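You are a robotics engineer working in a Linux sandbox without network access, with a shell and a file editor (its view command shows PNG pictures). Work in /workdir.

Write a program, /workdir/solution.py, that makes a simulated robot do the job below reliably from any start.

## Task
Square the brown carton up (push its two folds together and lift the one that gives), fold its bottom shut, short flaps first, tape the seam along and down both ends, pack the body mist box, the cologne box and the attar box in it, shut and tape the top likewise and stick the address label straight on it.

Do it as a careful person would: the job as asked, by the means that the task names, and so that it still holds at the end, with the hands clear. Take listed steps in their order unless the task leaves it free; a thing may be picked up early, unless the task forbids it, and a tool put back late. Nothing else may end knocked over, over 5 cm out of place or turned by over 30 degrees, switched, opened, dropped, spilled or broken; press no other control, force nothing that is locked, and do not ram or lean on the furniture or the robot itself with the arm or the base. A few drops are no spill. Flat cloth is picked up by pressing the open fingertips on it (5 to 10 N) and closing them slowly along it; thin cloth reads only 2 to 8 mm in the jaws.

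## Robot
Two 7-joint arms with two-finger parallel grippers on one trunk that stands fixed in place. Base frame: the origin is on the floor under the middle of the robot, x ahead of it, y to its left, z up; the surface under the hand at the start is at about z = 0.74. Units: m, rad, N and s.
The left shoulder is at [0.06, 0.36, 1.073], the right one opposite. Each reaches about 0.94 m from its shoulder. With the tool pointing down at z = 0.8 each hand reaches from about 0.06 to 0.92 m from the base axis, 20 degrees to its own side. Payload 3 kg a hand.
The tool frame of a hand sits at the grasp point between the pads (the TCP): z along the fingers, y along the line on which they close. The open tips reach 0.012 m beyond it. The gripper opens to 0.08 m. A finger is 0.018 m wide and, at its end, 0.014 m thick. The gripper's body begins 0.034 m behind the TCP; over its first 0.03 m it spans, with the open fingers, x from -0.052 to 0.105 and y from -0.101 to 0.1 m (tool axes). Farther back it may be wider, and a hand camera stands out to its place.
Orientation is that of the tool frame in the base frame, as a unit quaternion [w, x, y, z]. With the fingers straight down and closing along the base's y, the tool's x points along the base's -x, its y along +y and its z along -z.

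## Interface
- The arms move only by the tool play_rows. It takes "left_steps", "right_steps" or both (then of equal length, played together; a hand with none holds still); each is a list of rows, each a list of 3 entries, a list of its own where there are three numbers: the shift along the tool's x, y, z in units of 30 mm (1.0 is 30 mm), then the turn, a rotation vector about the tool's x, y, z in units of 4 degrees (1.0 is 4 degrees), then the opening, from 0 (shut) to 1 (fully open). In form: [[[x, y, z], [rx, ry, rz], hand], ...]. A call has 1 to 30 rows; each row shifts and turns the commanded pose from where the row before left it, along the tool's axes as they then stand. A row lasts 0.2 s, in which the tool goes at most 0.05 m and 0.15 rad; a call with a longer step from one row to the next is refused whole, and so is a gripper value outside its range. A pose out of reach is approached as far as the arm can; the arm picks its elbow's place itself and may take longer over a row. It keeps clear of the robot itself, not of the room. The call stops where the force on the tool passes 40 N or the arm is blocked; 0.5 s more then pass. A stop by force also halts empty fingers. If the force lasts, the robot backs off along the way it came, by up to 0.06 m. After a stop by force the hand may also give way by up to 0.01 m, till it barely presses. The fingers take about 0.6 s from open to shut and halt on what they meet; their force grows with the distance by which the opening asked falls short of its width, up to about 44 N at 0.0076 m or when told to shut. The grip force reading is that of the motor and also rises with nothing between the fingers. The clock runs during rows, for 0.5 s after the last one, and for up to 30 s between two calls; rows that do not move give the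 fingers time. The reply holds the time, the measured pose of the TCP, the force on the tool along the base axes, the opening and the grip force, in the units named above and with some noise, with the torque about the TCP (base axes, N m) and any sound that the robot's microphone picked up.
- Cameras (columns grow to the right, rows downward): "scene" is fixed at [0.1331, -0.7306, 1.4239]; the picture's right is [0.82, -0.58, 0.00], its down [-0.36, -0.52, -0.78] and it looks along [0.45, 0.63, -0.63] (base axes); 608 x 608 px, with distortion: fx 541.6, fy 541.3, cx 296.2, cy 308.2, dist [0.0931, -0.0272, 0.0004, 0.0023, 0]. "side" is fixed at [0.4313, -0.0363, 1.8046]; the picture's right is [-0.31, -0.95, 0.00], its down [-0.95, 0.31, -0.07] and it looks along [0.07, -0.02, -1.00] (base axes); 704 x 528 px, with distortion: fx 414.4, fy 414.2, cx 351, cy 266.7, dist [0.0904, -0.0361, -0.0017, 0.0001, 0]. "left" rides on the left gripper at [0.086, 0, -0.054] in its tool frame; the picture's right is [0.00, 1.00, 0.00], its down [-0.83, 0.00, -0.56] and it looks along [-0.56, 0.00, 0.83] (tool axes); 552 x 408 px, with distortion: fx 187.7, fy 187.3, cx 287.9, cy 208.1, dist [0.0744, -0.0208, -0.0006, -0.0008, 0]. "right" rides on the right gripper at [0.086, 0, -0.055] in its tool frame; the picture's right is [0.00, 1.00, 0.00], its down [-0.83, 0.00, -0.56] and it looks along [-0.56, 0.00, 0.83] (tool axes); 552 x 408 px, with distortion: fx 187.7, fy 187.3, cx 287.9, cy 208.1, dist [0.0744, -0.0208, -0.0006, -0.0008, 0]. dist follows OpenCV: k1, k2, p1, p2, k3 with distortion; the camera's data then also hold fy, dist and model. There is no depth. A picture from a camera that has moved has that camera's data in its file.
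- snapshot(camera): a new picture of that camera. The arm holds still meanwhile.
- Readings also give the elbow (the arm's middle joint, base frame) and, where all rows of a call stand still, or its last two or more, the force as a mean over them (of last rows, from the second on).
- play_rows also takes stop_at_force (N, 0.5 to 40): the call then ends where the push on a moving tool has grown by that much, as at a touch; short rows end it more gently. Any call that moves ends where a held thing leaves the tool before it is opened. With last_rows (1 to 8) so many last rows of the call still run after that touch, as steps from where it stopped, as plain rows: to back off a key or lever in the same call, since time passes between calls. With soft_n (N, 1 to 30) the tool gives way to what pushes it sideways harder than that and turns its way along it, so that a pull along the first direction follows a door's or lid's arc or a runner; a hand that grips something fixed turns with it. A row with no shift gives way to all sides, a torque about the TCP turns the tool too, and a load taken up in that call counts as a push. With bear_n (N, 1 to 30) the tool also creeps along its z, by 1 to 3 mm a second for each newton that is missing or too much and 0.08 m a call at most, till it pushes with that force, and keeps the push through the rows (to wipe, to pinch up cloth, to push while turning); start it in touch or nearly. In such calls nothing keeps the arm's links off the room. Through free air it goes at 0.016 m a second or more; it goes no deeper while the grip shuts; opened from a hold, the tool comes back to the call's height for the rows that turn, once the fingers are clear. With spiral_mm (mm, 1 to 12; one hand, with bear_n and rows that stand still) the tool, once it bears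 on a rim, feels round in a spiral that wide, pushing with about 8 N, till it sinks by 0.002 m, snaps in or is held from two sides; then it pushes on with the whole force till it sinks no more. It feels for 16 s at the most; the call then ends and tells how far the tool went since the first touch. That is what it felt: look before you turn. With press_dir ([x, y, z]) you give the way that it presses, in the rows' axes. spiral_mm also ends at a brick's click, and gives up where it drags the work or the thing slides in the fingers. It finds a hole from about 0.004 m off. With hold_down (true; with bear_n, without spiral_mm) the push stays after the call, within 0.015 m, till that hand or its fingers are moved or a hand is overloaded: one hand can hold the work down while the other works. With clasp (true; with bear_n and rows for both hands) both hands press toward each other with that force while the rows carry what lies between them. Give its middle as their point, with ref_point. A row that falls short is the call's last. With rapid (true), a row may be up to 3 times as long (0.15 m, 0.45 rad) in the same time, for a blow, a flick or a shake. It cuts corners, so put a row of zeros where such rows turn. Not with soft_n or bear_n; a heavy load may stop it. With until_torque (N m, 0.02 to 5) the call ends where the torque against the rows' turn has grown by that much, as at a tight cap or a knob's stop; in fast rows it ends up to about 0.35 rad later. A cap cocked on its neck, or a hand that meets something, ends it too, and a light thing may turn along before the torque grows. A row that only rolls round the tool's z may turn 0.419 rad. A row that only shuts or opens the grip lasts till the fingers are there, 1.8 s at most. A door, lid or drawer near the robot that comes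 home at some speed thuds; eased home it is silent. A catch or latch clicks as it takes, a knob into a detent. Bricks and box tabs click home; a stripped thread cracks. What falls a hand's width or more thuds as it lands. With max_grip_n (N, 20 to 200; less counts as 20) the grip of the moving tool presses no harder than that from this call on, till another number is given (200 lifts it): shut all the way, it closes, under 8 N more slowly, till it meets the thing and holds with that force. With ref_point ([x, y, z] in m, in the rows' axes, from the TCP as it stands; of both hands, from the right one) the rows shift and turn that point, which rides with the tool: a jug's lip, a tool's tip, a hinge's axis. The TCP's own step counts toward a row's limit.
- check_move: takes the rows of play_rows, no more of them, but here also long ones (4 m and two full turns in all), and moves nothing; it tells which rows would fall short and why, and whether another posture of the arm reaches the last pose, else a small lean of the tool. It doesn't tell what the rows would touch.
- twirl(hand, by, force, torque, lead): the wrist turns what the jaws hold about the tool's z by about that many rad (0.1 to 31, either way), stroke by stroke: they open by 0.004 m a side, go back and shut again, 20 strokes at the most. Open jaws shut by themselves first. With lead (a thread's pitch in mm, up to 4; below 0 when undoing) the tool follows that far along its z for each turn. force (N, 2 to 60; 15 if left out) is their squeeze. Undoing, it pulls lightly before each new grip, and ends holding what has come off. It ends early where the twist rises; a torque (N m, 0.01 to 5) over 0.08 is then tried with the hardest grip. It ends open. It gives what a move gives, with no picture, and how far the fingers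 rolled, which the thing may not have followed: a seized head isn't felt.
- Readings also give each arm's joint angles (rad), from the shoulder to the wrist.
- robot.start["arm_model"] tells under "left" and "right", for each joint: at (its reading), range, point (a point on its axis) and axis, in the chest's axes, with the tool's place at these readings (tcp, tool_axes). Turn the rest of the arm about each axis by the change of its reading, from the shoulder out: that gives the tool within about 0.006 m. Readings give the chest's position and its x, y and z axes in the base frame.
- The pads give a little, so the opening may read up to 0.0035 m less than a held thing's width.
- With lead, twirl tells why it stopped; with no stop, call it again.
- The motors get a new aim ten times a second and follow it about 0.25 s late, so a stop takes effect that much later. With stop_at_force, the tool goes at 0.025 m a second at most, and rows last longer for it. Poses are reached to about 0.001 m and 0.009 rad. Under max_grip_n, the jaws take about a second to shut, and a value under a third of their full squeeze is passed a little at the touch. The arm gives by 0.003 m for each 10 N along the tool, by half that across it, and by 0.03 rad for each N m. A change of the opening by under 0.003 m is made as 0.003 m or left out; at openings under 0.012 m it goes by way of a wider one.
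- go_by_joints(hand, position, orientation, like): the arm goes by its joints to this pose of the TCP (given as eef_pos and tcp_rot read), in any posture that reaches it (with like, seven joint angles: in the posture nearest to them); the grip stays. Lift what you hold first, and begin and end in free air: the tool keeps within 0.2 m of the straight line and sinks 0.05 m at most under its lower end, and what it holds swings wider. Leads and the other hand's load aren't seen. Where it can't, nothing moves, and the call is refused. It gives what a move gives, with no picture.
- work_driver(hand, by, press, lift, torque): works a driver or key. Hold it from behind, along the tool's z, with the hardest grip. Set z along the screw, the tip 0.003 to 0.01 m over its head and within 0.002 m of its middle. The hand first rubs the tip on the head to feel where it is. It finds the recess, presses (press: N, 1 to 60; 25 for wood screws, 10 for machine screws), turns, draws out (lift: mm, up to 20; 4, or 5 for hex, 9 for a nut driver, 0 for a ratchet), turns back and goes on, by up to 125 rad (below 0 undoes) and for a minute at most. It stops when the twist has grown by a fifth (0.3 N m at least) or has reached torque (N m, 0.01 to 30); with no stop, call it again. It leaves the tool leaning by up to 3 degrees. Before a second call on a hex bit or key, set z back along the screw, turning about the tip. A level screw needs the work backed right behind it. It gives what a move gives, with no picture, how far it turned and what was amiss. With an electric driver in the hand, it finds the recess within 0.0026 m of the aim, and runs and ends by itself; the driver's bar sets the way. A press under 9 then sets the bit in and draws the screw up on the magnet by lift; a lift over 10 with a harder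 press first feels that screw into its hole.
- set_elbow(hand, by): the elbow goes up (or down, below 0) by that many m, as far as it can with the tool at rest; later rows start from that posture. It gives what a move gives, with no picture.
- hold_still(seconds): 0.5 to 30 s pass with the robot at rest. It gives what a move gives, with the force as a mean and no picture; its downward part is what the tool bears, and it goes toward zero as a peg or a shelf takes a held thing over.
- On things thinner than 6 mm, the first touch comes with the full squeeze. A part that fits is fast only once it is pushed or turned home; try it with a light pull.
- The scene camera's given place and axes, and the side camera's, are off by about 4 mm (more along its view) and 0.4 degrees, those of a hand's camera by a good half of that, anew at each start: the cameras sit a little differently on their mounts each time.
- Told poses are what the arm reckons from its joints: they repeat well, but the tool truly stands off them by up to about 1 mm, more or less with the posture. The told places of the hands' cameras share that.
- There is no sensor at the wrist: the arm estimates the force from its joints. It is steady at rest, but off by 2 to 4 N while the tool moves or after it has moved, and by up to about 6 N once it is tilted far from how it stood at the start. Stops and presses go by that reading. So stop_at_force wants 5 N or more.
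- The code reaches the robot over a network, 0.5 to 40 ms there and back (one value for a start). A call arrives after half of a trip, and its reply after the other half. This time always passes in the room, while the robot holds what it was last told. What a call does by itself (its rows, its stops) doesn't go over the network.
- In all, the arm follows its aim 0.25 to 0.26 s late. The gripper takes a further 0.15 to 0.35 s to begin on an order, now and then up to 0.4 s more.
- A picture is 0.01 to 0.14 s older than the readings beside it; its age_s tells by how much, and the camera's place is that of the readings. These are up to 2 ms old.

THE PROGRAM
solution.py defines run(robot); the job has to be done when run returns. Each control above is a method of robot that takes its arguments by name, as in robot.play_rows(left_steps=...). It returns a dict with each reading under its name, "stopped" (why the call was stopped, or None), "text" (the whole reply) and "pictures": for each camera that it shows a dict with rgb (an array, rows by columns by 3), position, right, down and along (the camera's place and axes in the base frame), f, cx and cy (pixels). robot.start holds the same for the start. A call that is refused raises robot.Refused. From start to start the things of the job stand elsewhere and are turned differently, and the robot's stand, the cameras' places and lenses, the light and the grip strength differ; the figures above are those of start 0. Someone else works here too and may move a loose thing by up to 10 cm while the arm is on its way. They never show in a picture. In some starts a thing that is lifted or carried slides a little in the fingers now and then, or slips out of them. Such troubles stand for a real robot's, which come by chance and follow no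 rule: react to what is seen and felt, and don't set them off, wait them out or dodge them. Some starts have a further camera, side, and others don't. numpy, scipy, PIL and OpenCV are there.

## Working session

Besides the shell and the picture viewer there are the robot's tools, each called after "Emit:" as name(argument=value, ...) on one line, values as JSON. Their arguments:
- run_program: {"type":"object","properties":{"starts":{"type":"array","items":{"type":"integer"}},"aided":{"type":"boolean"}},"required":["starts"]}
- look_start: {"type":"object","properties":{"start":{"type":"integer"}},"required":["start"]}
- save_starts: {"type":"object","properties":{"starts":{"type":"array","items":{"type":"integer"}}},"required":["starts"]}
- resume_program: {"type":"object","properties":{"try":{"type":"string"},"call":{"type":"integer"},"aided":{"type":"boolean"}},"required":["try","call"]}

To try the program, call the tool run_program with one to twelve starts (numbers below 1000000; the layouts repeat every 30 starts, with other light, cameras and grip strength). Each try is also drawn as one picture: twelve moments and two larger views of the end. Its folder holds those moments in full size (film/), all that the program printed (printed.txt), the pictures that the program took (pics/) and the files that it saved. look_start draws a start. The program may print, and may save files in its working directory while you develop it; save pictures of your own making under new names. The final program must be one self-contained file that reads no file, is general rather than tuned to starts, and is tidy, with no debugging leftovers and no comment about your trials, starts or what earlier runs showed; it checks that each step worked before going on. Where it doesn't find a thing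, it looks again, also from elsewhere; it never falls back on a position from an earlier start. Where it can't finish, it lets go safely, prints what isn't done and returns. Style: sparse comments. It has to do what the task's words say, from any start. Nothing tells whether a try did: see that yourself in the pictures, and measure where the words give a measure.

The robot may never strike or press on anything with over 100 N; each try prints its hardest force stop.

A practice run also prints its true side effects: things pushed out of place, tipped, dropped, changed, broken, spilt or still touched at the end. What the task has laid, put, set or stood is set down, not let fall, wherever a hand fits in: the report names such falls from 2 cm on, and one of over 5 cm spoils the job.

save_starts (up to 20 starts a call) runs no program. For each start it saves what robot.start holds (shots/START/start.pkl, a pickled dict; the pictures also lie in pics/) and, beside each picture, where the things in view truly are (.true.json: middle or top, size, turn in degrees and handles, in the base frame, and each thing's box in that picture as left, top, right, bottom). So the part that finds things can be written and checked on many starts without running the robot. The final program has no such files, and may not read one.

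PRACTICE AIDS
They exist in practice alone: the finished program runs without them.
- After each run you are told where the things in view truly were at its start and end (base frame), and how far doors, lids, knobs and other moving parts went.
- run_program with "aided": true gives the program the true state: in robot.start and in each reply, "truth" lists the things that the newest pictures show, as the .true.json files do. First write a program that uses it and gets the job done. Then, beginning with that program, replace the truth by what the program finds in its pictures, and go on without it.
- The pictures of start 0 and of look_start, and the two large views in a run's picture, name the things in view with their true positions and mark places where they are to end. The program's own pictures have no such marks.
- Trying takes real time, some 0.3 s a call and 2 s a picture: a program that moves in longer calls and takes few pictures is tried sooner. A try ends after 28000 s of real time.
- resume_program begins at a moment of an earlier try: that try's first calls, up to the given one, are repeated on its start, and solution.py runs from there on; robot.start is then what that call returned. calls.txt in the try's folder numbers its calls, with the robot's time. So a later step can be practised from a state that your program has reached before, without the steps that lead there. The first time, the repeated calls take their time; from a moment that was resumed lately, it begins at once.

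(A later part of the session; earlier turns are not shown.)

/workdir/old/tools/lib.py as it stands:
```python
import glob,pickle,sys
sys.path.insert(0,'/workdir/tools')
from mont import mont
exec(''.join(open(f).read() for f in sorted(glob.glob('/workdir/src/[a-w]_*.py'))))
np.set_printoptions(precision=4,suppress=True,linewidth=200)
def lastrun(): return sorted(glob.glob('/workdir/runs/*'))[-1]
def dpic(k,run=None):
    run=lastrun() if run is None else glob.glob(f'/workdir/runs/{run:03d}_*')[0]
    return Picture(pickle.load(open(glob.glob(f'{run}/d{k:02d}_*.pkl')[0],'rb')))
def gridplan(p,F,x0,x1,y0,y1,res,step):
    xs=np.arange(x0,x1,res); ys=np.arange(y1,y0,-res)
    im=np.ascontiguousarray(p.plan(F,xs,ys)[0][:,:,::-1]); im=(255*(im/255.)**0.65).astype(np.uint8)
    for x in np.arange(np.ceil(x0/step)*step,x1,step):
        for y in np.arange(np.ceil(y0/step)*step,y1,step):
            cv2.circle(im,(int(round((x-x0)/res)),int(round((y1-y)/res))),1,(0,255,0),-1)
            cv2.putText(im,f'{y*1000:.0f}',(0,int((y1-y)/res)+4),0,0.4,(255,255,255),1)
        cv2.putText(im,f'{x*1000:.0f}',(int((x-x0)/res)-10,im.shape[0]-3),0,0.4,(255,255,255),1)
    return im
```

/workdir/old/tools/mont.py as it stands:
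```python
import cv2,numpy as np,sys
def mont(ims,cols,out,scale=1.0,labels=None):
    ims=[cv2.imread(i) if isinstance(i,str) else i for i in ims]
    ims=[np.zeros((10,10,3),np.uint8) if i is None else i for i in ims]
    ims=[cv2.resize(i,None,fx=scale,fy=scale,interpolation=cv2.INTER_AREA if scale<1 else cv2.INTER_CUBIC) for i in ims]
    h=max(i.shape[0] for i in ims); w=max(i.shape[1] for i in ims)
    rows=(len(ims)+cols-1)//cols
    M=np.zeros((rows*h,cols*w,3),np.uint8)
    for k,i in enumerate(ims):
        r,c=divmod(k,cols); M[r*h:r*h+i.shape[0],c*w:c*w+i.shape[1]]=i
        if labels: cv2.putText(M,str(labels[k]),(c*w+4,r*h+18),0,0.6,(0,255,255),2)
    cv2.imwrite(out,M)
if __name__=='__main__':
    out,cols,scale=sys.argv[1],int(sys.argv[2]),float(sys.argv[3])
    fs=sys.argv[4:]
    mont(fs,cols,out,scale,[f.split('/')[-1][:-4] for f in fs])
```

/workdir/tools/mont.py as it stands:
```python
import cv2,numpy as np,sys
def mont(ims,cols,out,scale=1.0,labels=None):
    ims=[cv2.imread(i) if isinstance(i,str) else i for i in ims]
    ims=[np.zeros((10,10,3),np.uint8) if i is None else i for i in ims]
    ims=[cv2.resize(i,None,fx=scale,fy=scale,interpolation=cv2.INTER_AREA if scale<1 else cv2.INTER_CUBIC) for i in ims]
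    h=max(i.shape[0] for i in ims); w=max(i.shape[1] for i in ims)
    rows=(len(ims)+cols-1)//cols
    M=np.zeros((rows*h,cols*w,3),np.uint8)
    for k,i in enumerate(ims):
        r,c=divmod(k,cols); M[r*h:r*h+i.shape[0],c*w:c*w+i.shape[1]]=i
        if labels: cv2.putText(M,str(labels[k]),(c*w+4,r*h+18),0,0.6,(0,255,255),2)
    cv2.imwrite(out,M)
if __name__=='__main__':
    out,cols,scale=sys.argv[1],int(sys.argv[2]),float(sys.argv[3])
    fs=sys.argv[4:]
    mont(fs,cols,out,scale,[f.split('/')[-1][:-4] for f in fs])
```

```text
truly, parts that move: brown carton left top flap turns from 90 (shut) to 0 (open) degrees: 0 at the start, -97.1 to 140.7 on the way, 90 at the end; brown carton front top flap turns from 90 (shut) to 0 (open) degrees: 0 at the start, -79.5 to 90.3 on the way, 90.3 at the end; brown carton left wall turns from 90 (shut) to 0 (open) degrees: 2 at the start, 2 to 135 on the way, 89.9 at the end; brown carton back top flap turns from 90 (shut) to 0 (open) degrees: 0 at the start, -77.7 to 90.4 on the way, 90.3 at the end; brown carton back wall turns from 90 (shut) to 0 (open) degrees: 178 at the start, 45 to 178 on the way, 90 at the end; brown carton right top flap turns from 90 (shut) to 0 (open) degrees: -0 at the start, -98.2 to 140.7 on the way, 90 at the end; brown carton left bottom flap turns from 90 (shut) to 0 (open) degrees: 0 at the start, 0 to 153.7 on the way, 89.7 at the end; brown carton right wall turns from 90 (shut) to 0 (open) degrees: 2 at the start, 2 to 135 on the way, 89.9 at the end

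start 153: the program ran to its end; ended at 964 s after 535 calls; force stops 0; side effects: body mist box was let fall 2 cm into its place; attar box was let fall 2 cm into its place; picture: runs/086_start153/film.png
truly, at the start (base frame, m): brown carton middle [0.395, -0.14, 0.742], turned -90.0 degrees; body mist box middle [0.294, 0.041, 0.758], turned -79.0 degrees; brown carton inside top [0.35, -0.14, 0.813], turned -90.0 degrees; cologne box middle [0.56, 0.113, 0.758], turned 125.0 degrees; attar box middle [0.416, 0.213, 0.758], turned -43.0 degrees; address label middle [0.588, -0.01, 0.815], turned -90.0 degrees; carton leaflet middle [0.839, -0.33, 0.873], turned -90.0 degrees; brown carton back top flap middle [0.481, -0.28, 0.751], turned to 0.0 degrees (shut 90.0, open 0.0); brown carton right top flap middle [0.477, -0.31, 0.744], turned to -0.0 degrees (shut 90.0, open 0.0); brown carton front top flap middle [0.481, -0.14, 0.742], turned to 0.0 degrees (shut 90.0, open 0.0); label feeder middle [0.631, -0.01, 0.777], turned -90.0 degrees; brown carton left top flap middle [0.477, -0.11, 0.748], turned to 0.0 degrees (shut 90.0, open 0.0); brown carton back wall middle [0.395, -0.28, 0.751], turned to 178.0 degrees (shut 90.0, open 0.0); brown carton right wall middle [0.395, -0.31, 0.744], turned to 2.0 degrees (shut 90.0, open 0.0); brown carton left wall middle [0.395, -0.11, 0.748], turned to 2.0 degrees (shut 90.0, open 0.0); red tape gun middle [0.454, -0.556, 0.769], turned 10.0 degrees
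truly, at the end (base frame, m): brown carton middle [0.472, 0.069, 0.792], turned -173.0 degrees; body mist box middle [0.409, 0.141, 0.765], turned -175.0 degrees; brown carton inside top [0.464, 0.141, 0.748], turned -173.0 degrees; cologne box middle [0.519, 0.148, 0.765], turned -168.0 degrees; attar box middle [0.462, 0.151, 0.761], turned -173.0 degrees; address label middle [0.469, 0.108, 0.845], turned -84.0 degrees; brown carton back top flap middle [0.459, 0.177, 0.843], turned to 90.3 degrees (shut 90.0, open 0.0); brown carton left top flap middle [0.529, 0.149, 0.839], turned to 90.0 degrees (shut 90.0, open 0.0); brown carton back wall middle [0.455, 0.212, 0.792], turned to 90.1 degrees (shut 90.0, open 0.0); brown carton right top flap middle [0.398, 0.133, 0.839], turned to 90.0 degrees (shut 90.0, open 0.0); brown carton front top flap middle [0.468, 0.105, 0.843], turned to 90.3 degrees (shut 90.0, open 0.0); brown carton left wall middle [0.565, 0.153, 0.792], turned to 89.9 degrees (shut 90.0, open 0.0); brown carton right wall middle [0.363, 0.129, 0.792], turned to 89.9 degrees (shut 90.0, open 0.0); brown carton back bottom flap middle [0.459, 0.177, 0.742], turned to 90.0 degrees (shut 90.0, open 0.0); red tape gun middle [0.477, -0.557, 0.769], turned 7.0 degrees; brown carton left bottom flap middle [0.529, 0.149, 0.745], turned to 89.7 degrees (shut 90.0, open 0.0)
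truly, parts that move: brown carton back top flap turns from 90 (shut) to 0 (open) degrees: 0 at the start, -79.5 to 90.3 on the way, 90.3 at the end; brown carton right top flap turns from 90 (shut) to 0 (open) degrees: -0 at the start, -97.7 to 140.6 on the way, 90 at the end; brown carton front top flap turns from 90 (shut) to 0 (open) degrees: 0 at the start, -78 to 90.3 on the way, 90.3 at the end; brown carton left top flap turns from 90 (shut) to 0 (open) degrees: 0 at the start, -97.4 to 140.7 on the way, 90 at the end; brown carton back wall turns from 90 (shut) to 0 (open) degrees: 178 at the start, 45 to 178 on the way, 90.1 at the end; brown carton right wall turns from 90 (shut) to 0 (open) degrees: 2 at the start, 2 to 135 on the way, 89.9 at the end; brown carton left wall turns from 90 (shut) to 0 (open) degrees: 2 at the start, 2 to 135 on the way, 89.9 at the end; brown carton back bottom flap turns from 90 (shut) to 0 (open) degrees: 0 at the start, -0.6 to 90.3 on the way, 90 at the end

start 154: the program ran to its end; ended at 1010 s after 581 calls; force stops 0; side effects: none; picture: runs/086_start154/film.png
truly, at the start (base frame, m): brown carton middle [0.492, -0.206, 0.742], turned -82.0 degrees; body mist box middle [0.388, 0.175, 0.758], turned -53.0 degrees; brown carton inside top [0.448, -0.212, 0.813], turned -82.0 degrees; cologne box middle [0.43, 0.029, 0.758], turned 114.0 degrees; attar box middle [0.596, 0.15, 0.758], turned -88.0 degrees; address label middle [0.607, 0.028, 0.815], turned -112.0 degrees; brown carton left wall middle [0.488, -0.176, 0.748], turned to 2.0 degrees (shut 90.0, open 0.0); brown carton left bottom flap middle [0.406, -0.188, 0.748], turned to 0.0 degrees (shut 90.0, open 0.0);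 brown carton front bottom flap middle [0.406, -0.218, 0.742], turned to 0.0 degrees (shut 90.0, open 0.0); brown carton left top flap middle [0.57, -0.165, 0.748], turned to 0.0 degrees (shut 90.0, open 0.0); brown carton front top flap middle [0.578, -0.195, 0.742], turned to 0.0 degrees (shut 90.0, open 0.0); brown carton back wall middle [0.511, -0.345, 0.751], turned to 178.0 degrees (shut 90.0, open 0.0); brown carton back bottom flap middle [0.425, -0.357, 0.751], turned to 0.0 degrees (shut 90.0, open 0.0); brown carton back top flap middle [0.596, -0.333, 0.751], turned to 0.0 degrees (shut 90.0, open 0.0); brown carton right wall middle [0.515, -0.375, 0.744], turned to 2.0 degrees (shut 90.0, open 0.0); brown carton right bottom flap middle [0.433, -0.386, 0.744], turned to -0.0 degrees (shut 90.0, open 0.0)
truly, at the end (base frame, m): brown carton middle [0.463, 0.078, 0.792], turned -173.0 degrees; body mist box middle [0.396, 0.153, 0.765], turned -175.0 degrees; brown carton inside top [0.454, 0.149, 0.748], turned -173.0 degrees; cologne box middle [0.508, 0.16, 0.765], turned -167.0 degrees; attar box middle [0.449, 0.159, 0.761], turned -174.0 degrees; address label middle [0.458, 0.116, 0.845], turned -84.0 degrees; brown carton back top flap middle [0.45, 0.185, 0.843], turned to 90.3 degrees (shut 90.0, open 0.0); brown carton left top flap middle [0.52, 0.158, 0.839], turned to 89.9 degrees (shut 90.0, open 0.0); brown carton back wall middle [0.445, 0.221, 0.792], turned to 90.0 degrees (shut 90.0, open 0.0); brown carton right top flap middle [0.389, 0.141, 0.839], turned to 89.9 degrees (shut 90.0, open 0.0); brown carton front top flap middle [0.459, 0.114, 0.843], turned to 90.3 degrees (shut 90.0, open 0.0); brown carton left wall middle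 [0.555, 0.162, 0.792], turned to 90.0 degrees (shut 90.0, open 0.0); brown carton right wall middle [0.353, 0.137, 0.792], turned to 90.0 degrees (shut 90.0, open 0.0); brown carton back bottom flap middle [0.45, 0.185, 0.742], turned to 90.0 degrees (shut 90.0, open 0.0); brown carton left bottom flap middle [0.52, 0.158, 0.745], turned to 89.7 degrees (shut 90.0, open 0.0); red tape gun middle [0.627, -0.572, 0.769], turned 21.0 degrees
truly, parts that move: brown carton left wall turns from 90 (shut) to 0 (open) degrees: 2 at the start, 2 to 135 on the way, 90 at the end; brown carton left bottom flap turns from 90 (shut) to 0 (open) degrees: 0 at the start, 0 to 154.9 on the way, 89.7 at the end; brown carton front bottom flap turns from 90 (shut) to 0 (open) degrees: 0 at the start, -0.4 to 90.4 on the way, 90 at the end; brown carton left top flap turns from 90 (shut) to 0 (open) degrees: 0 at the start, -97.8 to 140.7 on the way, 89.9 at the end; brown carton front top flap turns from 90 (shut) to 0 (open) degrees: 0 at the start, -79.6 to 90.4 on the way, 90.3 at the end; brown carton back wall turns from 90 (shut) to 0 (open) degrees: 178 at the start, 45 to 178 on the way, 90 at the end; brown carton back bottom flap turns from 90 (shut) to 0 (open) degrees: 0 at the start, -0.4 to 90.3 on the way, 90 at the end; brown carton back top flap turns from 90 (shut) to 0 (open) degrees: 0 at the start, -78.5 to 90.4 on the way, 90.3 at the end

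start 155: the program ran to its end; ended at 984 s after 555 calls; force stops 0; side effects: body mist box was let fall 2 cm into its place; cologne box was let fall 2 cm into its place; picture: runs/086_start155/film.png
truly, at the start (base frame, m): brown carton middle [0.41, -0.046, 0.742], turned -93.0 degrees; body mist box middle [0.335, 0.321, 0.758], turned 100.0 degrees; brown carton inside top [0.366, -0.044, 0.813], turned -93.0 degrees; cologne box middle [0.381, 0.169, 0.758], turned 66.0 degrees; attar box middle [0.605, 0.269, 0.758], turned -42.0 degrees; address label middle [0.557, 0.061, 0.815], turned -76.0 degrees; carton leaflet middle [0.802, -0.116, 0.873], turned -89.0 degrees; brown carton back top flap middle [0.49, -0.19, 0.751], turned to 0.0 degrees (shut 90.0, open 0.0); brown carton front top flap middle [0.496, -0.051, 0.742], turned to 0.0 degrees (shut 90.0, open 0.0); label feeder middle [0.599, 0.072, 0.777], turned -76.0 degrees; brown carton left top flap middle [0.494, -0.02, 0.748], turned to 0.0 degrees (shut 90.0, open 0.0); brown carton back wall middle [0.404, -0.186, 0.751], turned to 178.0 degrees (shut 90.0, open 0.0); red tape gun middle [0.507, -0.434, 0.769], turned 4.0 degrees; brown carton left wall middle [0.412, -0.016, 0.748], turned to 2.0 degrees (shut 90.0, open 0.0)
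truly, at the end (base frame, m): brown carton middle [0.454, 0.138, 0.792], turned -176.0 degrees; body mist box middle [0.395, 0.215, 0.765], turned -177.0 degrees; brown carton inside top [0.449, 0.21, 0.748], turned -176.0 degrees; cologne box middle [0.506, 0.212, 0.765], turned -171.0 degrees; attar box middle [0.448, 0.219, 0.761], turned 4.0 degrees; address label middle [0.454, 0.179, 0.845], turned -87.0 degrees; brown carton back top flap middle [0.447, 0.246, 0.843], turned to 90.3 degrees (shut 90.0, open 0.0); brown carton left top flap middle [0.515, 0.214, 0.839], turned to 90.0 degrees (shut 90.0, open 0.0); brown carton front top flap middle [0.452, 0.174, 0.843], turned to 90.3 degrees (shut 90.0, open 0.0); brown carton right top flap middle [0.383, 0.205, 0.839], turned to 90.0 degrees (shut 90.0, open 0.0); brown carton back wall middle [0.445, 0.281, 0.792], turned to 90.0 degrees (shut 90.0, open 0.0); brown carton left wall middle [0.551, 0.217, 0.792], turned to 90.0 degrees (shut 90.0, open 0.0); red tape gun middle [0.508, -0.435, 0.769], turned 4.0 degrees; brown carton right wall middle [0.348, 0.203, 0.792], turned to 90.0 degrees (shut 90.0, open 0.0); brown carton back bottom flap middle [0.447, 0.246, 0.742], turned to 90.0 degrees (shut 90.0, open 0.0); brown carton left bottom flap middle [0.515, 0.214, 0.745], turned to 89.7 degrees (shut 90.0, open 0.0)
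truly, parts that move: brown carton back top flap turns from 90 (shut) to 0 (open) degrees: 0 at the start, -77.5 to 90.3 on the way, 90.3 at the end; brown carton front top flap turns from 90 (shut) to 0 (open) degrees: 0 at the start, -79.8 to 90.4 on the way, 90.3 at the end; brown carton left top flap turns from 90 (shut) to 0 (open) degrees: 0 at the start, -97.8 to 140.8 on the way, 90 at the end; brown carton back wall turns from 90 (shut) to 0 (open) degrees: 178 at the start, 45 to 178 on the way, 90 at the end; brown carton left wall turns from 90 (shut) to 0 (open) degrees: 2 at the start, 2 to 135 on the way, 90 at the end; brown carton back bottom flap turns from 90 (shut) to 0 (open) degrees: 0 at the start, -0.2 to 90.4 on the way, 90 at the end; brown carton left bottom flap turns from 90 (shut) to 0 (open) degrees: 0 at the start, 0 to 155.5 on the way, 89.7 at the end; brown carton right wall turns from 90 (shut) to 0 (open) degrees: 2 at the start, 2 to 135 on the way, 90 at the end

start 156: the program ran to its end; ended at 999 s after 562 calls; force stops 0; side effects: none; picture: runs/086_start156/film.png
truly, at the start (base frame, m): brown carton middle [0.495, -0.24, 0.742], turned -90.0 degrees; body mist box middle [0.556, -0.054, 0.758], turned -161.0 degrees; brown carton inside top [0.45, -0.24, 0.813], turned -90.0 degrees; cologne box middle [0.635, 0.081, 0.758], turned -140.0 degrees; attar box middle [0.374, 0.044, 0.758], turned -153.0 degrees; address label middle [0.688, -0.11, 0.815], turned -90.0 degrees; brown carton back wall middle [0.495, -0.38, 0.751], turned to 178.0 degrees (shut 90.0, open 0.0); brown carton back bottom flap middle [0.409, -0.38, 0.751], turned to 0.0 degrees (shut 90.0, open 0.0); brown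 carton front bottom flap middle [0.409, -0.24, 0.742], turned to 0.0 degrees (shut 90.0, open 0.0); brown carton left wall middle [0.495, -0.21, 0.748], turned to 2.0 degrees (shut 90.0, open 0.0); brown carton left bottom flap middle [0.412, -0.21, 0.748], turned to 0.0 degrees (shut 90.0, open 0.0); brown carton back top flap middle [0.581, -0.38, 0.751], turned to 0.0 degrees (shut 90.0, open 0.0); brown carton front top flap middle [0.581, -0.24, 0.742], turned to 0.0 degrees (shut 90.0, open 0.0); brown carton left top flap middle [0.577, -0.21, 0.748], turned to 0.0 degrees (shut 90.0, open 0.0); label feeder middle [0.731, -0.11, 0.777], turned -90.0 degrees; red tape gun middle [0.554, -0.656, 0.769], turned 10.0 degrees
truly, at the end (base frame, m): brown carton middle [0.555, -0.02, 0.792], turned 176.0 degrees; body mist box middle [0.507, 0.062, 0.765], turned -5.0 degrees; brown carton inside top [0.559, 0.051, 0.748], turned 176.0 degrees; cologne box middle [0.616, 0.051, 0.765], turned -179.0 degrees; attar box middle [0.56, 0.066, 0.761], turned 175.0 degrees; address label middle [0.557, 0.018, 0.845], turned -95.0 degrees; brown carton back top flap middle [0.562, 0.088, 0.843], turned to 90.3 degrees (shut 90.0, open 0.0); brown carton right top flap middle [0.494, 0.056, 0.839], turned to 89.9 degrees (shut 90.0, open 0.0); brown carton back wall middle [0.565, 0.123, 0.792], turned to 89.9 degrees (shut 90.0, open 0.0); brown carton right wall middle [0.458, 0.059, 0.792], turned to 90.1 degrees (shut 90.0, open 0.0); brown carton left top flap middle [0.626, 0.047, 0.839], turned to 89.9 degrees (shut 90.0, open 0.0); brown carton front top flap middle [0.557, 0.015, 0.843], turned to 90.3 degrees (shut 90.0, open 0.0); brown carton back bottom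 flap middle [0.562, 0.088, 0.742], turned to 90.0 degrees (shut 90.0, open 0.0)
truly, parts that move: brown carton back wall turns from 90 (shut) to 0 (open) degrees: 178 at the start, 45 to 178 on the way, 89.9 at the end; brown carton back bottom flap turns from 90 (shut) to 0 (open) degrees: 0 at the start, -1.3 to 90.3 on the way, 90 at the end; brown carton front bottom flap turns from 90 (shut) to 0 (open) degrees: 0 at the start, -1.3 to 90.4 on the way, 90 at the end; brown carton left wall turns from 90 (shut) to 0 (open) degrees: 2 at the start, 2 to 135 on the way, 90.1 at the end; brown carton left bottom flap turns from 90 (shut) to 0 (open) degrees: 0 at the start, 0 to 152.9 on the way, 89.7 at the end; brown carton back top flap turns from 90 (shut) to 0 (open) degrees: 0 at the start, -79.2 to 90.3 on the way, 90.3 at the end; brown carton front top flap turns from 90 (shut) to 0 (open) degrees: 0 at the start, -78.2 to 90.3 on the way, 90.3 at the end; brown carton left top flap turns from 90 (shut) to 0 (open) degrees: 0 at the start, -97.6 to 138.4 on the way, 89.9 at the end

start 157: the program ran to its end; ended at 2416 s after 1178 calls; force stops 0; side effects: body mist box was let fall 2 cm into its place; picture: runs/086_start157/film.png
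truly, at the start (base frame, m): body mist box middle [0.273, -0.051, 0.758], turned -86.0 degrees; brown carton inside top [0.331, -0.25, 0.813], turned -66.0 degrees; cologne box middle [0.4, 0.021, 0.758], turned -27.0 degrees; attar box middle [0.437, 0.181, 0.758], turned -83.0 degrees; address label middle [0.6, -0.041, 0.815], turned -88.0 degrees; brown carton back top flap middle [0.507, -0.324, 0.751], turned to 0.0 degrees (shut 90.0, open 0.0); brown carton right top flap middle [0.516, -0.353, 0.744], turned to -0.0 degrees (shut 90.0, open 0.0); label feeder middle [0.643, -0.039, 0.777], turned -88.0 degrees; brown carton back wall middle [0.429, -0.359, 0.751], turned to 178.0 degrees (shut 90.0, open 0.0); brown carton right wall middle [0.441, -0.387, 0.744], turned to 2.0 degrees (shut 90.0, open 0.0); carton leaflet middle [0.845, -0.322, 0.873], turned -94.0 degrees; brown carton front top flap middle [0.45, -0.196, 0.742], turned to 0.0 degrees (shut 90.0, open 0.0); brown carton left top flap middle [0.435, -0.17, 0.748], turned to 0.0 degrees (shut 90.0, open 0.0); brown carton back bottom flap middle [0.35, -0.394, 0.751], turned to 0.0 degrees (shut 90.0, open 0.0); brown carton right bottom flap middle [0.366, -0.42, 0.744], turned to -0.0 degrees (shut 90.0, open 0.0); brown carton left wall middle [0.359, -0.204, 0.748], turned to 2.0 degrees (shut 90.0, open 0.0)
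truly, at the end (base frame, m): brown carton middle [0.471, 0.071, 0.792], turned -173.0 degrees; body mist box middle [0.408, 0.145, 0.765], turned -175.0 degrees; brown carton inside top [0.463, 0.142, 0.748], turned -173.0 degrees; cologne box middle [0.517, 0.154, 0.765], turned 12.0 degrees; attar box middle [0.461, 0.153, 0.761], turned -173.0 degrees; address label middle [0.6, -0.041, 0.815], turned -88.0 degrees; brown carton back top flap middle [0.458, 0.185, 0.865], turned to 52.9 degrees (shut 90.0, open 0.0); brown carton left top flap middle [0.528, 0.15, 0.841], turned to 87.0 degrees (shut 90.0, open 0.0); brown carton back wall middle [0.454, 0.213, 0.792], turned to 90.1 degrees (shut 90.0, open 0.0); brown carton front top flap middle [0.468, 0.099, 0.865], turned to 52.9 degrees (shut 90.0, open 0.0); brown carton right top flap middle [0.397, 0.134, 0.841], turned to 87.0 degrees (shut 90.0, open 0.0); brown carton left wall middle [0.564, 0.154, 0.792], turned to 89.9 degrees (shut 90.0, open 0.0); brown carton right wall middle [0.362, 0.13, 0.792], turned to 89.9 degrees (shut 90.0, open 0.0); brown carton back bottom flap middle [0.458, 0.178, 0.742], turned to 90.0 degrees (shut 90.0, open 0.0); brown carton left bottom flap middle [0.528, 0.15, 0.745], turned to 89.7 degrees (shut 90.0, open 0.0); brown carton front bottom flap middle [0.467, 0.106, 0.742], turned to 90.0 degrees (shut 90.0, open 0.0)
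truly, parts that move: brown carton back top flap turns from 90 (shut) to 0 (open) degrees: 0 at the start, -79.1 to 90.3 on the way, 52.9 at the end; brown carton right top flap turns from 90 (shut) to 0 (open) degrees: -0 at the start, -98.5 to 140.6 on the way, 87 at the end; brown carton back wall turns from 90 (shut) to 0 (open) degrees: 178 at the start, 45 to 178 on the way, 90.1 at the end; brown carton right wall turns from 90 (shut) to 0 (open) degrees: 2 at the start, 2 to 135 on the way, 89.9 at the end; brown carton front top flap turns from 90 (shut) to 0 (open) degrees: 0 at the start, -78.3 to 90.3 on the way, 52.9 at the end; brown carton left top flap turns from 90 (shut) to 0 (open) degrees: 0 at the start, -96.4 to 140.7 on the way, 87 at the end; brown carton back bottom flap turns from 90 (shut) to 0 (open) degrees: 0 at the start, -1.5 to 90.4 on the way, 90 at the end; brown carton right bottom flap turns from 90 (shut) to 0 (open) degrees: -0 at the start, -0 to 154.8 on the way, 89.7 at the end
Stopped: the hand cannot get at the tape gun. Not done: shutting and taping the top; sticking the label on.

start 158: the program ran to its end; ended at 973 s after 551 calls; force stops 0; side effects: body mist box was let fall 2 cm into its place; attar box was let fall 2 cm into its place; picture: runs/086_start158/film.png
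truly, at the start (base frame, m): brown carton middle [0.495, -0.09, 0.742], turned -90.0 degrees; body mist box middle [0.387, 0.097, 0.758], turned -73.0 degrees; brown carton inside top [0.45, -0.09, 0.813], turned -90.0 degrees; cologne box middle [0.598, 0.15, 0.758], turned 178.0 degrees; attar box middle [0.449, 0.232, 0.758], turned -26.0 degrees; address label middle [0.688, 0.04, 0.815], turned -90.0 degrees; brown carton back wall middle [0.495, -0.23, 0.751], turned to 178.0 degrees (shut 90.0, open 0.0); brown carton right wall middle [0.495, -0.26, 0.744], turned to 2.0 degrees (shut 90.0, open 0.0); brown carton back bottom flap middle [0.409, -0.23, 0.751], turned to 0.0 degrees (shut 90.0, open 0.0); brown carton back top flap middle [0.581, -0.23, 0.751], turned to 0.0 degrees (shut 90.0, open 0.0); brown carton right bottom flap middle [0.412, -0.26, 0.744], turned to -0.0 degrees (shut 90.0, open 0.0); brown carton right top flap middle [0.577, -0.26, 0.744], turned to -0.0 degrees (shut 90.0, open 0.0); brown carton left wall middle [0.495, -0.06, 0.748], turned to 2.0 degrees (shut 90.0, open 0.0); brown carton front bottom flap middle [0.409, -0.09, 0.742], turned to 0.0 degrees (shut 90.0, open 0.0); brown carton front top flap middle [0.581, -0.09, 0.742], turned to 0.0 degrees (shut 90.0, open 0.0); brown carton left bottom flap middle [0.413, -0.06, 0.748], turned to 0.0 degrees (shut 90.0, open 0.0)
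truly, at the end (base frame, m): brown carton middle [0.492, 0.047, 0.792], turned -173.0 degrees; body mist box middle [0.427, 0.118, 0.765], turned -175.0 degrees; brown carton inside top [0.483, 0.119, 0.748], turned -173.0 degrees; cologne box middle [0.538, 0.127, 0.765], turned 13.0 degrees; attar box middle [0.48, 0.128, 0.761], turned 7.0 degrees; address label middle [0.488, 0.085, 0.845], turned -84.0 degrees; brown carton back top flap middle [0.478, 0.155, 0.843], turned to 90.3 degrees (shut 90.0, open 0.0); brown carton left top flap middle [0.548, 0.127, 0.839], turned to 90.0 degrees (shut 90.0, open 0.0); brown carton back wall middle [0.474, 0.19, 0.792], turned to 90.1 degrees (shut 90.0, open 0.0); brown carton right top flap middle [0.417, 0.111, 0.839], turned to 90.0 degrees (shut 90.0, open 0.0); brown carton front top flap middle [0.487, 0.083, 0.843], turned to 90.3 degrees (shut 90.0, open 0.0); brown carton left wall middle [0.584, 0.131, 0.792], turned to 89.9 degrees (shut 90.0, open 0.0); red tape gun middle [0.572, -0.507, 0.769], turned 8.0 degrees; brown carton right wall middle [0.382, 0.106, 0.792], turned to 89.9 degrees (shut 90.0, open 0.0); brown carton back bottom flap middle [0.478, 0.155, 0.742], turned to 90.0 degrees (shut 90.0, open 0.0); brown carton left bottom flap middle [0.548, 0.127, 0.745], turned to 89.7 degrees (shut 90.0, open 0.0)
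truly, parts that move: brown carton back wall turns from 90 (shut) to 0 (open) degrees: 178 at the start, 45 to 178 on the way, 90.1 at the end; brown carton right wall turns from 90 (shut) to 0 (open) degrees: 2 at the start, 2 to 135 on the way, 89.9 at the end; brown carton back bottom flap turns from 90 (shut) to 0 (open) degrees: 0 at the start, -0.1 to 90.4 on the way, 90 at the end; brown carton back top flap turns from 90 (shut) to 0 (open) degrees: 0 at the start, -77.8 to 90.4 on the way, 90.3 at the end; brown carton right bottom flap turns from 90 (shut) to 0 (open) degrees: -0 at the start, -0 to 154.7 on the way, 89.7 at the end; brown carton right top flap turns from 90 (shut) to 0 (open) degrees: -0 at the start, -97.3 to 140.7 on the way, 90 at the end; brown carton left wall turns from 90 (shut) to 0 (open) degrees: 2 at the start, 2 to 135 on the way, 89.9 at the end; brown carton front bottom flap turns from 90 (shut) to 0 (open) degrees: 0 at the start, 0 to 90.4 on the way, 90 at the end

start 159: the program ran to its end; ended at 988 s after 540 calls; force stops 0; side effects: attar box was let fall 2 cm into its place; picture: runs/086_start159/film.png
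truly, at the start (base frame, m): body mist box middle [0.529, 0.014, 0.758], turned 166.0 degrees; brown carton inside top [0.592, -0.165, 0.813], turned -148.0 degrees; cologne box middle [0.734, 0.094, 0.758], turned -5.0 degrees; attar box middle [0.529, 0.216, 0.758], turned 161.0 degrees; address label middle [0.788, -0.076, 0.815], turned -78.0 degrees; brown carton back wall middle [0.498, -0.278, 0.751], turned to 178.0 degrees (shut 90.0, open 0.0); brown carton back bottom flap middle [0.452, -0.205, 0.751], turned to 0.0 degrees (shut 90.0, open 0.0); brown carton right wall middle [0.473, -0.294, 0.744], turned to 2.0 degrees (shut 90.0, open 0.0); brown carton right bottom flap middle [0.429, -0.225, 0.744], turned to -0.0 degrees (shut 90.0, open 0.0); brown carton back top flap middle [0.545, -0.351, 0.751], turned to 0.0 degrees (shut 90.0, open 0.0); brown carton right top flap middle [0.517, -0.364, 0.744], turned to -0.0 degrees (shut 90.0, open 0.0); brown carton front bottom flap middle [0.57, -0.13, 0.742], turned to 0.0 degrees (shut 90.0, open 0.0); brown carton left wall middle [0.642, -0.187, 0.748], turned to 2.0 degrees (shut 90.0, open 0.0); brown carton left bottom flap middle [0.598, -0.117, 0.748], turned to 0.0 degrees (shut 90.0, open 0.0); brown carton front top flap middle [0.663, -0.276, 0.742], turned to 0.0 degrees (shut 90.0, open 0.0); brown carton left top flap middle [0.686, -0.256, 0.748], turned to 0.0 degrees (shut 90.0, open 0.0)
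truly, at the end (base frame, m): brown carton middle [0.536, 0.0, 0.792], turned 179.0 degrees; body mist box middle [0.481, 0.083, 0.765], turned -4.0 degrees; cologne box middle [0.593, 0.074, 0.765], turned -176.0 degrees; address label middle [0.536, 0.038, 0.845], turned -92.0 degrees; brown carton back top flap middle [0.538, 0.108, 0.843], turned to 90.3 degrees (shut 90.0, open 0.0); brown carton back wall middle [0.539, 0.143, 0.792], turned to 90.0 degrees (shut 90.0, open 0.0); brown carton right top flap middle [0.471, 0.073, 0.839], turned to 89.9 degrees (shut 90.0, open 0.0); brown carton left top flap middle [0.603, 0.07, 0.839], turned to 89.9 degrees (shut 90.0, open 0.0); brown carton front top flap middle [0.536, 0.035, 0.843], turned to 90.3 degrees (shut 90.0, open 0.0); brown carton right wall middle [0.435, 0.074, 0.792], turned to 90.0 degrees (shut 90.0, open 0.0); brown carton back bottom flap middle [0.538, 0.108, 0.742], turned to 90.0 degrees (shut 90.0, open 0.0); brown carton left wall middle [0.639, 0.069, 0.792], turned to 90.0 degrees (shut 90.0, open 0.0)
truly, parts that move: brown carton back wall turns from 90 (shut) to 0 (open) degrees: 178 at the start, 45 to 178 on the way, 90 at the end; brown carton back bottom flap turns from 90 (shut) to 0 (open) degrees: 0 at the start, -1.2 to 90.3 on the way, 90 at the end; brown carton right wall turns from 90 (shut) to 0 (open) degrees: 2 at the start, 2 to 135 on the way, 90 at the end; brown carton right bottom flap turns from 90 (shut) to 0 (open) degrees: -0 at the start, -0 to 155 on the way, 89.7 at the end; brown carton back top flap turns from 90 (shut) to 0 (open) degrees: 0 at the start, -77.2 to 90.3 on the way, 90.3 at the end; brown carton right top flap turns from 90 (shut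) to 0 (open) degrees: -0 at the start, -99 to 140.6 on the way, 89.9 at the end; brown carton front bottom flap turns from 90 (shut) to 0 (open) degrees: 0 at the start, -1.2 to 90.4 on the way, 90 at the end; brown carton left wall turns from 90 (shut) to 0 (open) degrees: 2 at the start, 2 to 135 on the way, 90 at the end
```

```bash
cd /workdir; python3 - <<'E'
import json,glob
for r in '150','157':
  o=[]
  for f in sorted(glob.glob(f'runs/086_start{r}/pics/*right.json'),key=lambda f:int(f.split('/')[-1].split('_')[0])):
    d=json.load(open(f))
    if abs(d['along'][2]+0.53)<0.03 and d['position'][2]>1.1: o.append(f[:-4]+'png')
  print(' '.join(o))
  open(f'tmp/f{r}.txt','w').write(' '.join(o))
E
python3 tools/mont.py /workdir/tmp/a.png 3 0.8 $(cat tmp/f150.txt | cut -d' ' -f1-6); sed -n 1,110p src/f_cam.py
```

```text
runs/086_start150/pics/211_right.png runs/086_start150/pics/476_right.png runs/086_start150/pics/533_right.png runs/086_start150/pics/577_right.png runs/086_start150/pics/635_right.png runs/086_start150/pics/681_right.png runs/086_start150/pics/738_right.png
runs/086_start157/pics/194_right.png


# ---------------------------------------------------------------- pictures

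CAMERA_IN_TOOL = pose((0.086, 0, -0.054), axes((-0.562, 0, 0.827), Y))
TABLE_TINT = vec(-0.19, -0.18)
CELL = 0.005
XS, YS = np.arange(0.1, 1.15, CELL), np.arange(-0.95, 0.65, CELL)


class Picture:
    """A hand camera's picture, sorted into the colours of the things."""

    def __init__(self, data, tool, opening):
        self.tool, self.opening = tool, opening
        self.at = np.array(data["position"], float)
        self.axes = np.column_stack([data["right"], data["down"], data["along"]]).astype(float)
        self.focal, self.centre = vec(data["f"], data.get("fy", data["f"])), vec(data["cx"], data["cy"])
        self.dist = np.asarray(data.get("dist", np.zeros(5)), float)
        fingers = grid([0.008], np.outer((-1, 1), opening / 2 + vec(0.005, 0.008)).flat, np.linspace(-0.02, 0.006, 9))
        masks = colours(data["rgb"], self.project(apply(tool, fingers)))
        self.masks = {name: cv2.GaussianBlur(np.float32(mask), (0, 0), 0.8) for name, mask in masks.items()}
        self.planes = np.moveaxis(np.float32(data["rgb"]), 2, 0)
        self.clear = np.ones(data["rgb"].shape[:2], np.float32)

    def correct(self, mount_error):
        """Puts the camera where it truly is and blanks out the gripper."""
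        self.at += self.tool[:3, :3] @ mount_error
        finger = np.vstack([grid([-0.011, 0.011], [-0.002, 0.018], [0.014]),
                            grid([-0.016, 0.016], [0, 0.035], [-0.036])])
        body = grid([-0.02, 0.02], np.linspace(-0.1, 0.1, 9), [-0.031, -0.06])
        finger += Y * self.opening / 2
        return self.blank(apply(self.tool, part) for part in (finger, finger * (1, -1, 1), body))

    def blank(self, parts):
        for points in parts:
            cv2.fillConvexPoly(self.clear, cv2.convexHull(np.int32(self.project(points)).reshape(-1, 2)), 0)
        return self

    def project(self, points):
        q = (np.asarray(points, float) - self.at) @ self.axes
        x, y = np.moveaxis(q[..., :2] / np.maximum(q[..., 2:], 0.01), -1, 0)
        r2 = np.minimum(x * x + y * y, ((self.centre / self.focal) ** 2).sum())
        k1, k2, p1, p2, k3 = self.dist
        gain = 1 + r2 * (k1 + r2 * (k2 + r2 * k3)) + 2 * np.clip(p1 * y + p2 * x, -0.1, 0.1)
        return np.stack([x * gain + p2 * r2, y * gain + p1 * r2], -1) * self.focal + self.centre

    def shows(self, colour, points):
        """For each point, how much it has the colour and whether it is in view."""
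        pixels = self.project(points)
        clear = pick(self.clear, pixels)
        return pick(self.masks[colour], pixels) * clear, clear

    def warmth(self, points):
        red, _, blue = (pick(cv2.GaussianBlur(plane, (0, 0), 1.5), self.project(points)) for plane in self.planes)
        return np.log((red + 2) / (blue + 2))


def pick(image, pixels):
    return ndimage.map_coordinates(image, [pixels[..., 1], pixels[..., 0]], order=1)


def colours(rgb, fingers):
    """The cast is taken from the pixels of the grey fingers, then more exactly from the table."""
    logs = np.log(cv2.GaussianBlur(np.float32(rgb), (0, 0), 0.8) + 2)
    tint = logs[..., :2] - logs[..., 1:]
    tint -= [np.median(pick(tint[..., k], fingers)) - 0.01 for k in (0, 1)]
    light = logs[..., 1] - math.log(120)
    for radius in 0.12, 0.07, 0.05:
        table = np.linalg.norm(tint - TABLE_TINT, axis=2) < radius
        if table.mean() > 0.02:
            tint -= np.median(tint[table], 0) - TABLE_TINT
            light -= np.median(light[table])
    hue, strength = np.degrees(np.arctan2(tint[..., 1], tint[..., 0])), np.linalg.norm(tint, axis=2)
    from_table = np.linalg.norm(tint - TABLE_TINT, axis=2)

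    def like(low, high, least):
        return (low < hue) & (hue < high) & (strength > least)

    def filled(mask):
        return cv2.morphologyEx(np.uint8(mask), cv2.MORPH_CLOSE, np.ones((5, 5)))

    def glossy(mask, sheen=False):
        core = ndimage.binary_opening(mask | sheen, iterations=2)
        return ndimage.binary_dilation(core, iterations=10, mask=filled(mask | glints | shade))

    printed = cv2.morphologyEx(light, cv2.MORPH_TOPHAT, np.ones((7, 7))) > 0.12
    glints = (from_table > 0.1) & (printed | (strength < 0.25) & (light > 0))
    shade = (from_table > 0.16) & (strength < 0.25) & (light < -0.6)
    grey = strength < 0.15
    return {"table": from_table < 0.085, "card": like(42, 73, 0.24), "red": like(-8, 25, 0.5),
            "crimson": glossy(like(-35, 22, 0.25)), "yellow": glossy(like(74, 110, 0.2)),
            "navy": glossy(like(-150, -85, 0.18) & (from_table > 0.11), like(-118, -60, 0.06) & glints),
            "white": filled(grey & (light > 0)), "dark": grey & (light < -0.05), "black": grey & (light < -0.3)}


def viewing(eye, target, fingers):
    """The tool pose whose camera looks from eye at target, with the fingers on the given side."""
    along = unit(np.subtract(target, eye))
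    return pose(eye, axes(along, np.cross(fingers, along))) @ inv(CAMERA_IN_TOOL)


def share(pictures, colour, points):
    """For each point, the share of the pictures that show the colour there."""
    has, clear = np.sum([p.shows(colour, points) for p in pictures], 0)
    return has / np.maximum(clear, 1)


def plan_view(pictures, colour, height, xs=XS, ys=YS):
    return share(pictures, colour, np.stack(np.broadcast_arrays(xs[:, None], ys, TABLE + height), -1))
```

View /workdir/runs/086_start157/film.png

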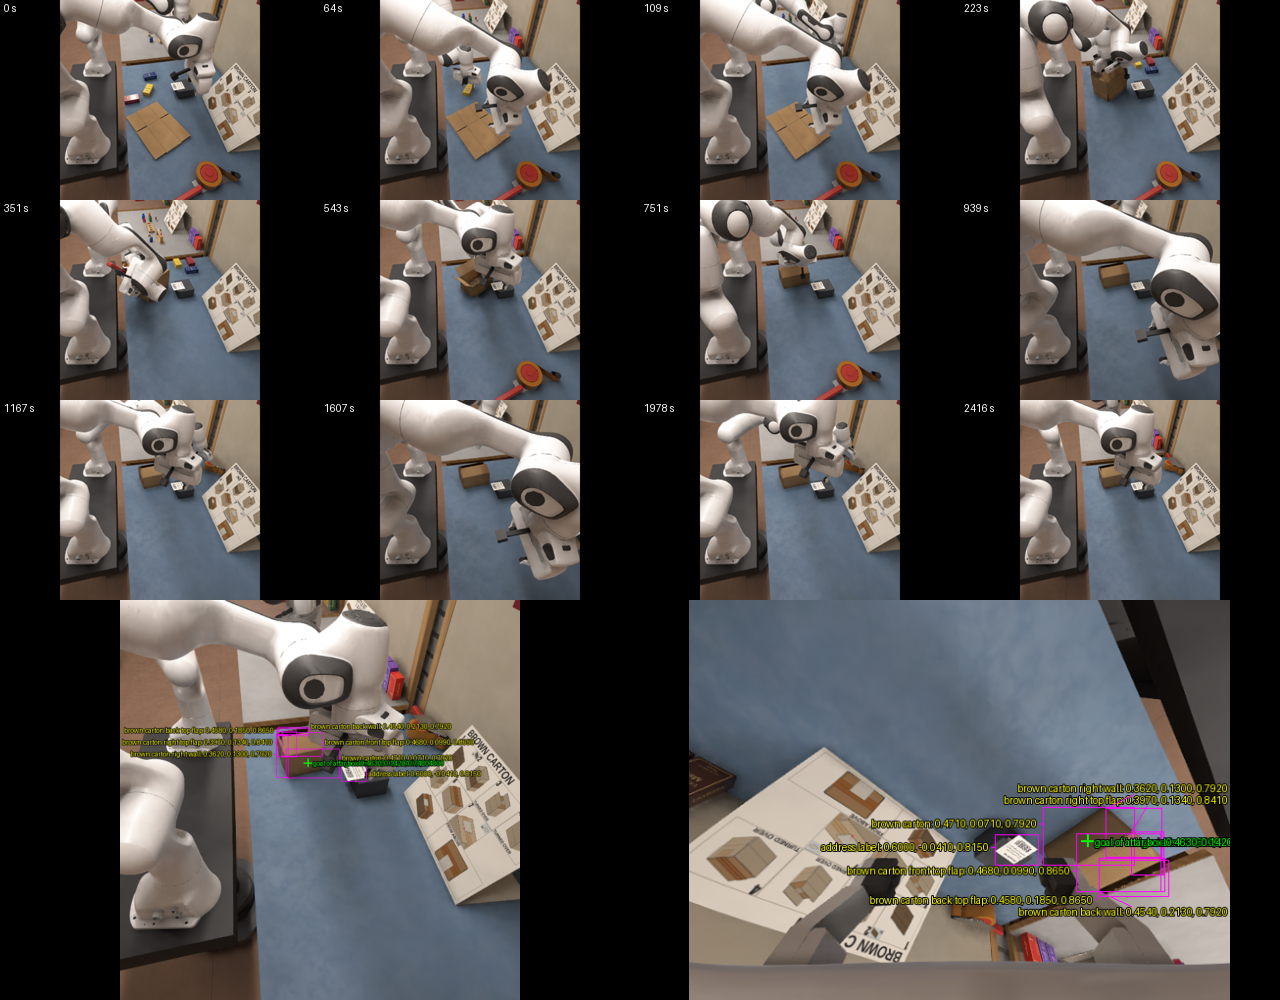

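View /workdir/tmp/a.png

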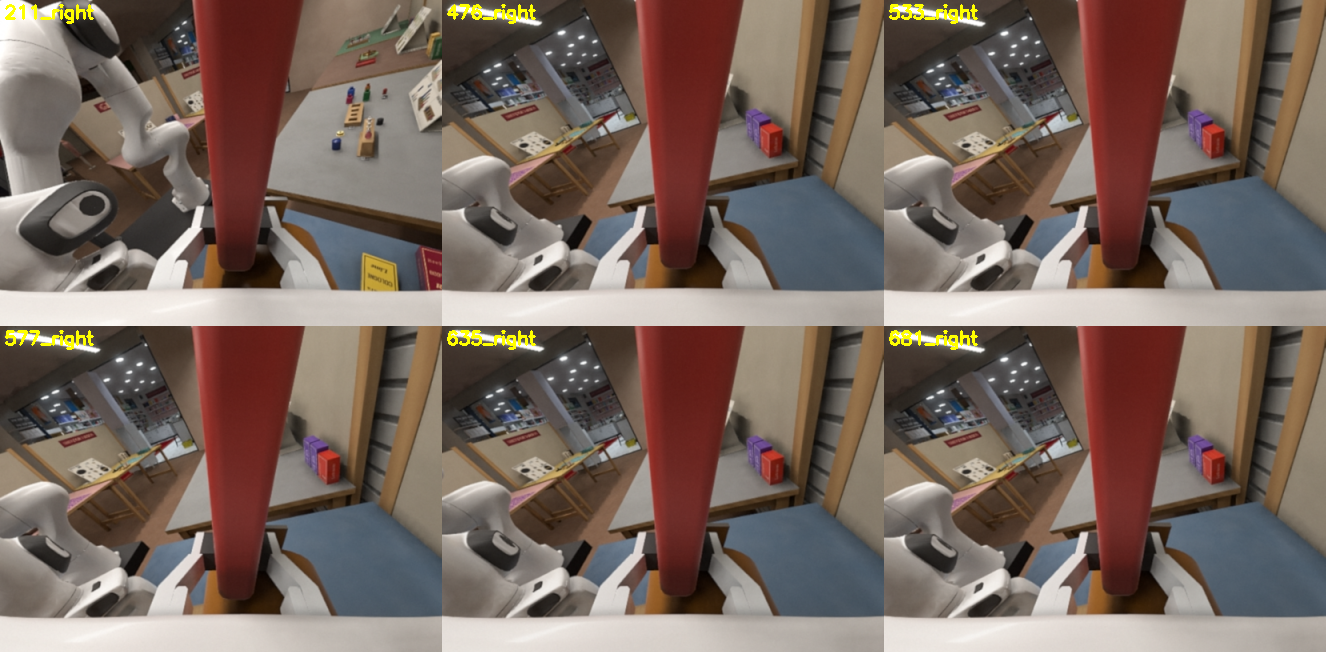

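```bash
cd /workdir; cat py.sh; grep -n "^def \|^[A-Z]* *=" tools/lib.py | cut -c1-160; cat tools/seq.py; sed -n 440,446p runs/086_start157/calls.txt | cut -c1-250
```

```text
#!/bin/bash
# py.sh < script : runs with tools/lib loaded
cd /workdir; rm -f tmp/a.png; (echo "import sys; sys.path.insert(0,'/workdir/tools'); exec(open('/workdir/tools/lib.py').read())"; cat) > tmp/t.py; python3 tmp/t.py
6:def lastrun(): return sorted(glob.glob('/workdir/runs/*'))[-1]
7:def raw(f):
9:def files(run,pat='*'): return sorted(glob.glob(f'{run}/d*{pat}*.pkl'))
10:def rundir(n,s=''): return sorted(glob.glob(f'/workdir/runs/{n:03d}_start{s}' if s!='' else f'/workdir/runs/{n:03d}_*'))
11:def tpose(t): return flat_pose(*t.get('centre',t.get('top')),t['yaw'])
12:SURV=sorted([d for n in (34,35,36) for d in rundir(n)],key=lambda d:int(d.split('start')[1]))
13:def gridplan(p,F,x0,x1,y0,y1,res,step):
22:def recs(d):
27:def picture(f,mount=None):
35:def classes(p):
39:def drawn(p,faces,im=None):
43:def tr(T,n):
49:def err(v,t,n): e=v-t; return vec(e[0]*1000,e[1]*1000,wrap(e[2],180 if 'box' in n else 360))
50:def camerr(p,v):
52:def mounts(d): return {h:np.median(sum([mount_errors(picture(f)) for f in files(d,h)[:2]],[]) or [0*X],0) for h in HANDS}
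53:def ktrue(T):
57:def meas(r,h): return pose(r[h+'_eef_pos'],Rotation.from_quat(np.roll(r[h+'_tcp_rot'],-1)).as_matrix())
58:def state(d,k):
60:def track(d):
68:def unfold(p,K,res=0.0008):
# compact call sequence of a try: counts of moves between snapshots
import sys,itertools
for d in sys.argv[1:]:
    rows=[l.split() for l in open(f'/workdir/runs/{d}/calls.txt')]; rows=[r for r in rows if r[3]!='go_by_joints']
    print(d,' '.join((f'{len(g)}' if k=='play_rows' else f's{len(g)}@{g[0][0]}') for k,g in ((k,list(g)) for k,g in itertools.groupby(rows,lambda r:r[3]))))
440 792.8 s play_rows
441 793.8 s play_rows
442 799.3 s play_rows
443 800.8 s play_rows
444 803.0 s play_rows
445 805.3 s play_rows
446 810.2 s play_rows
```

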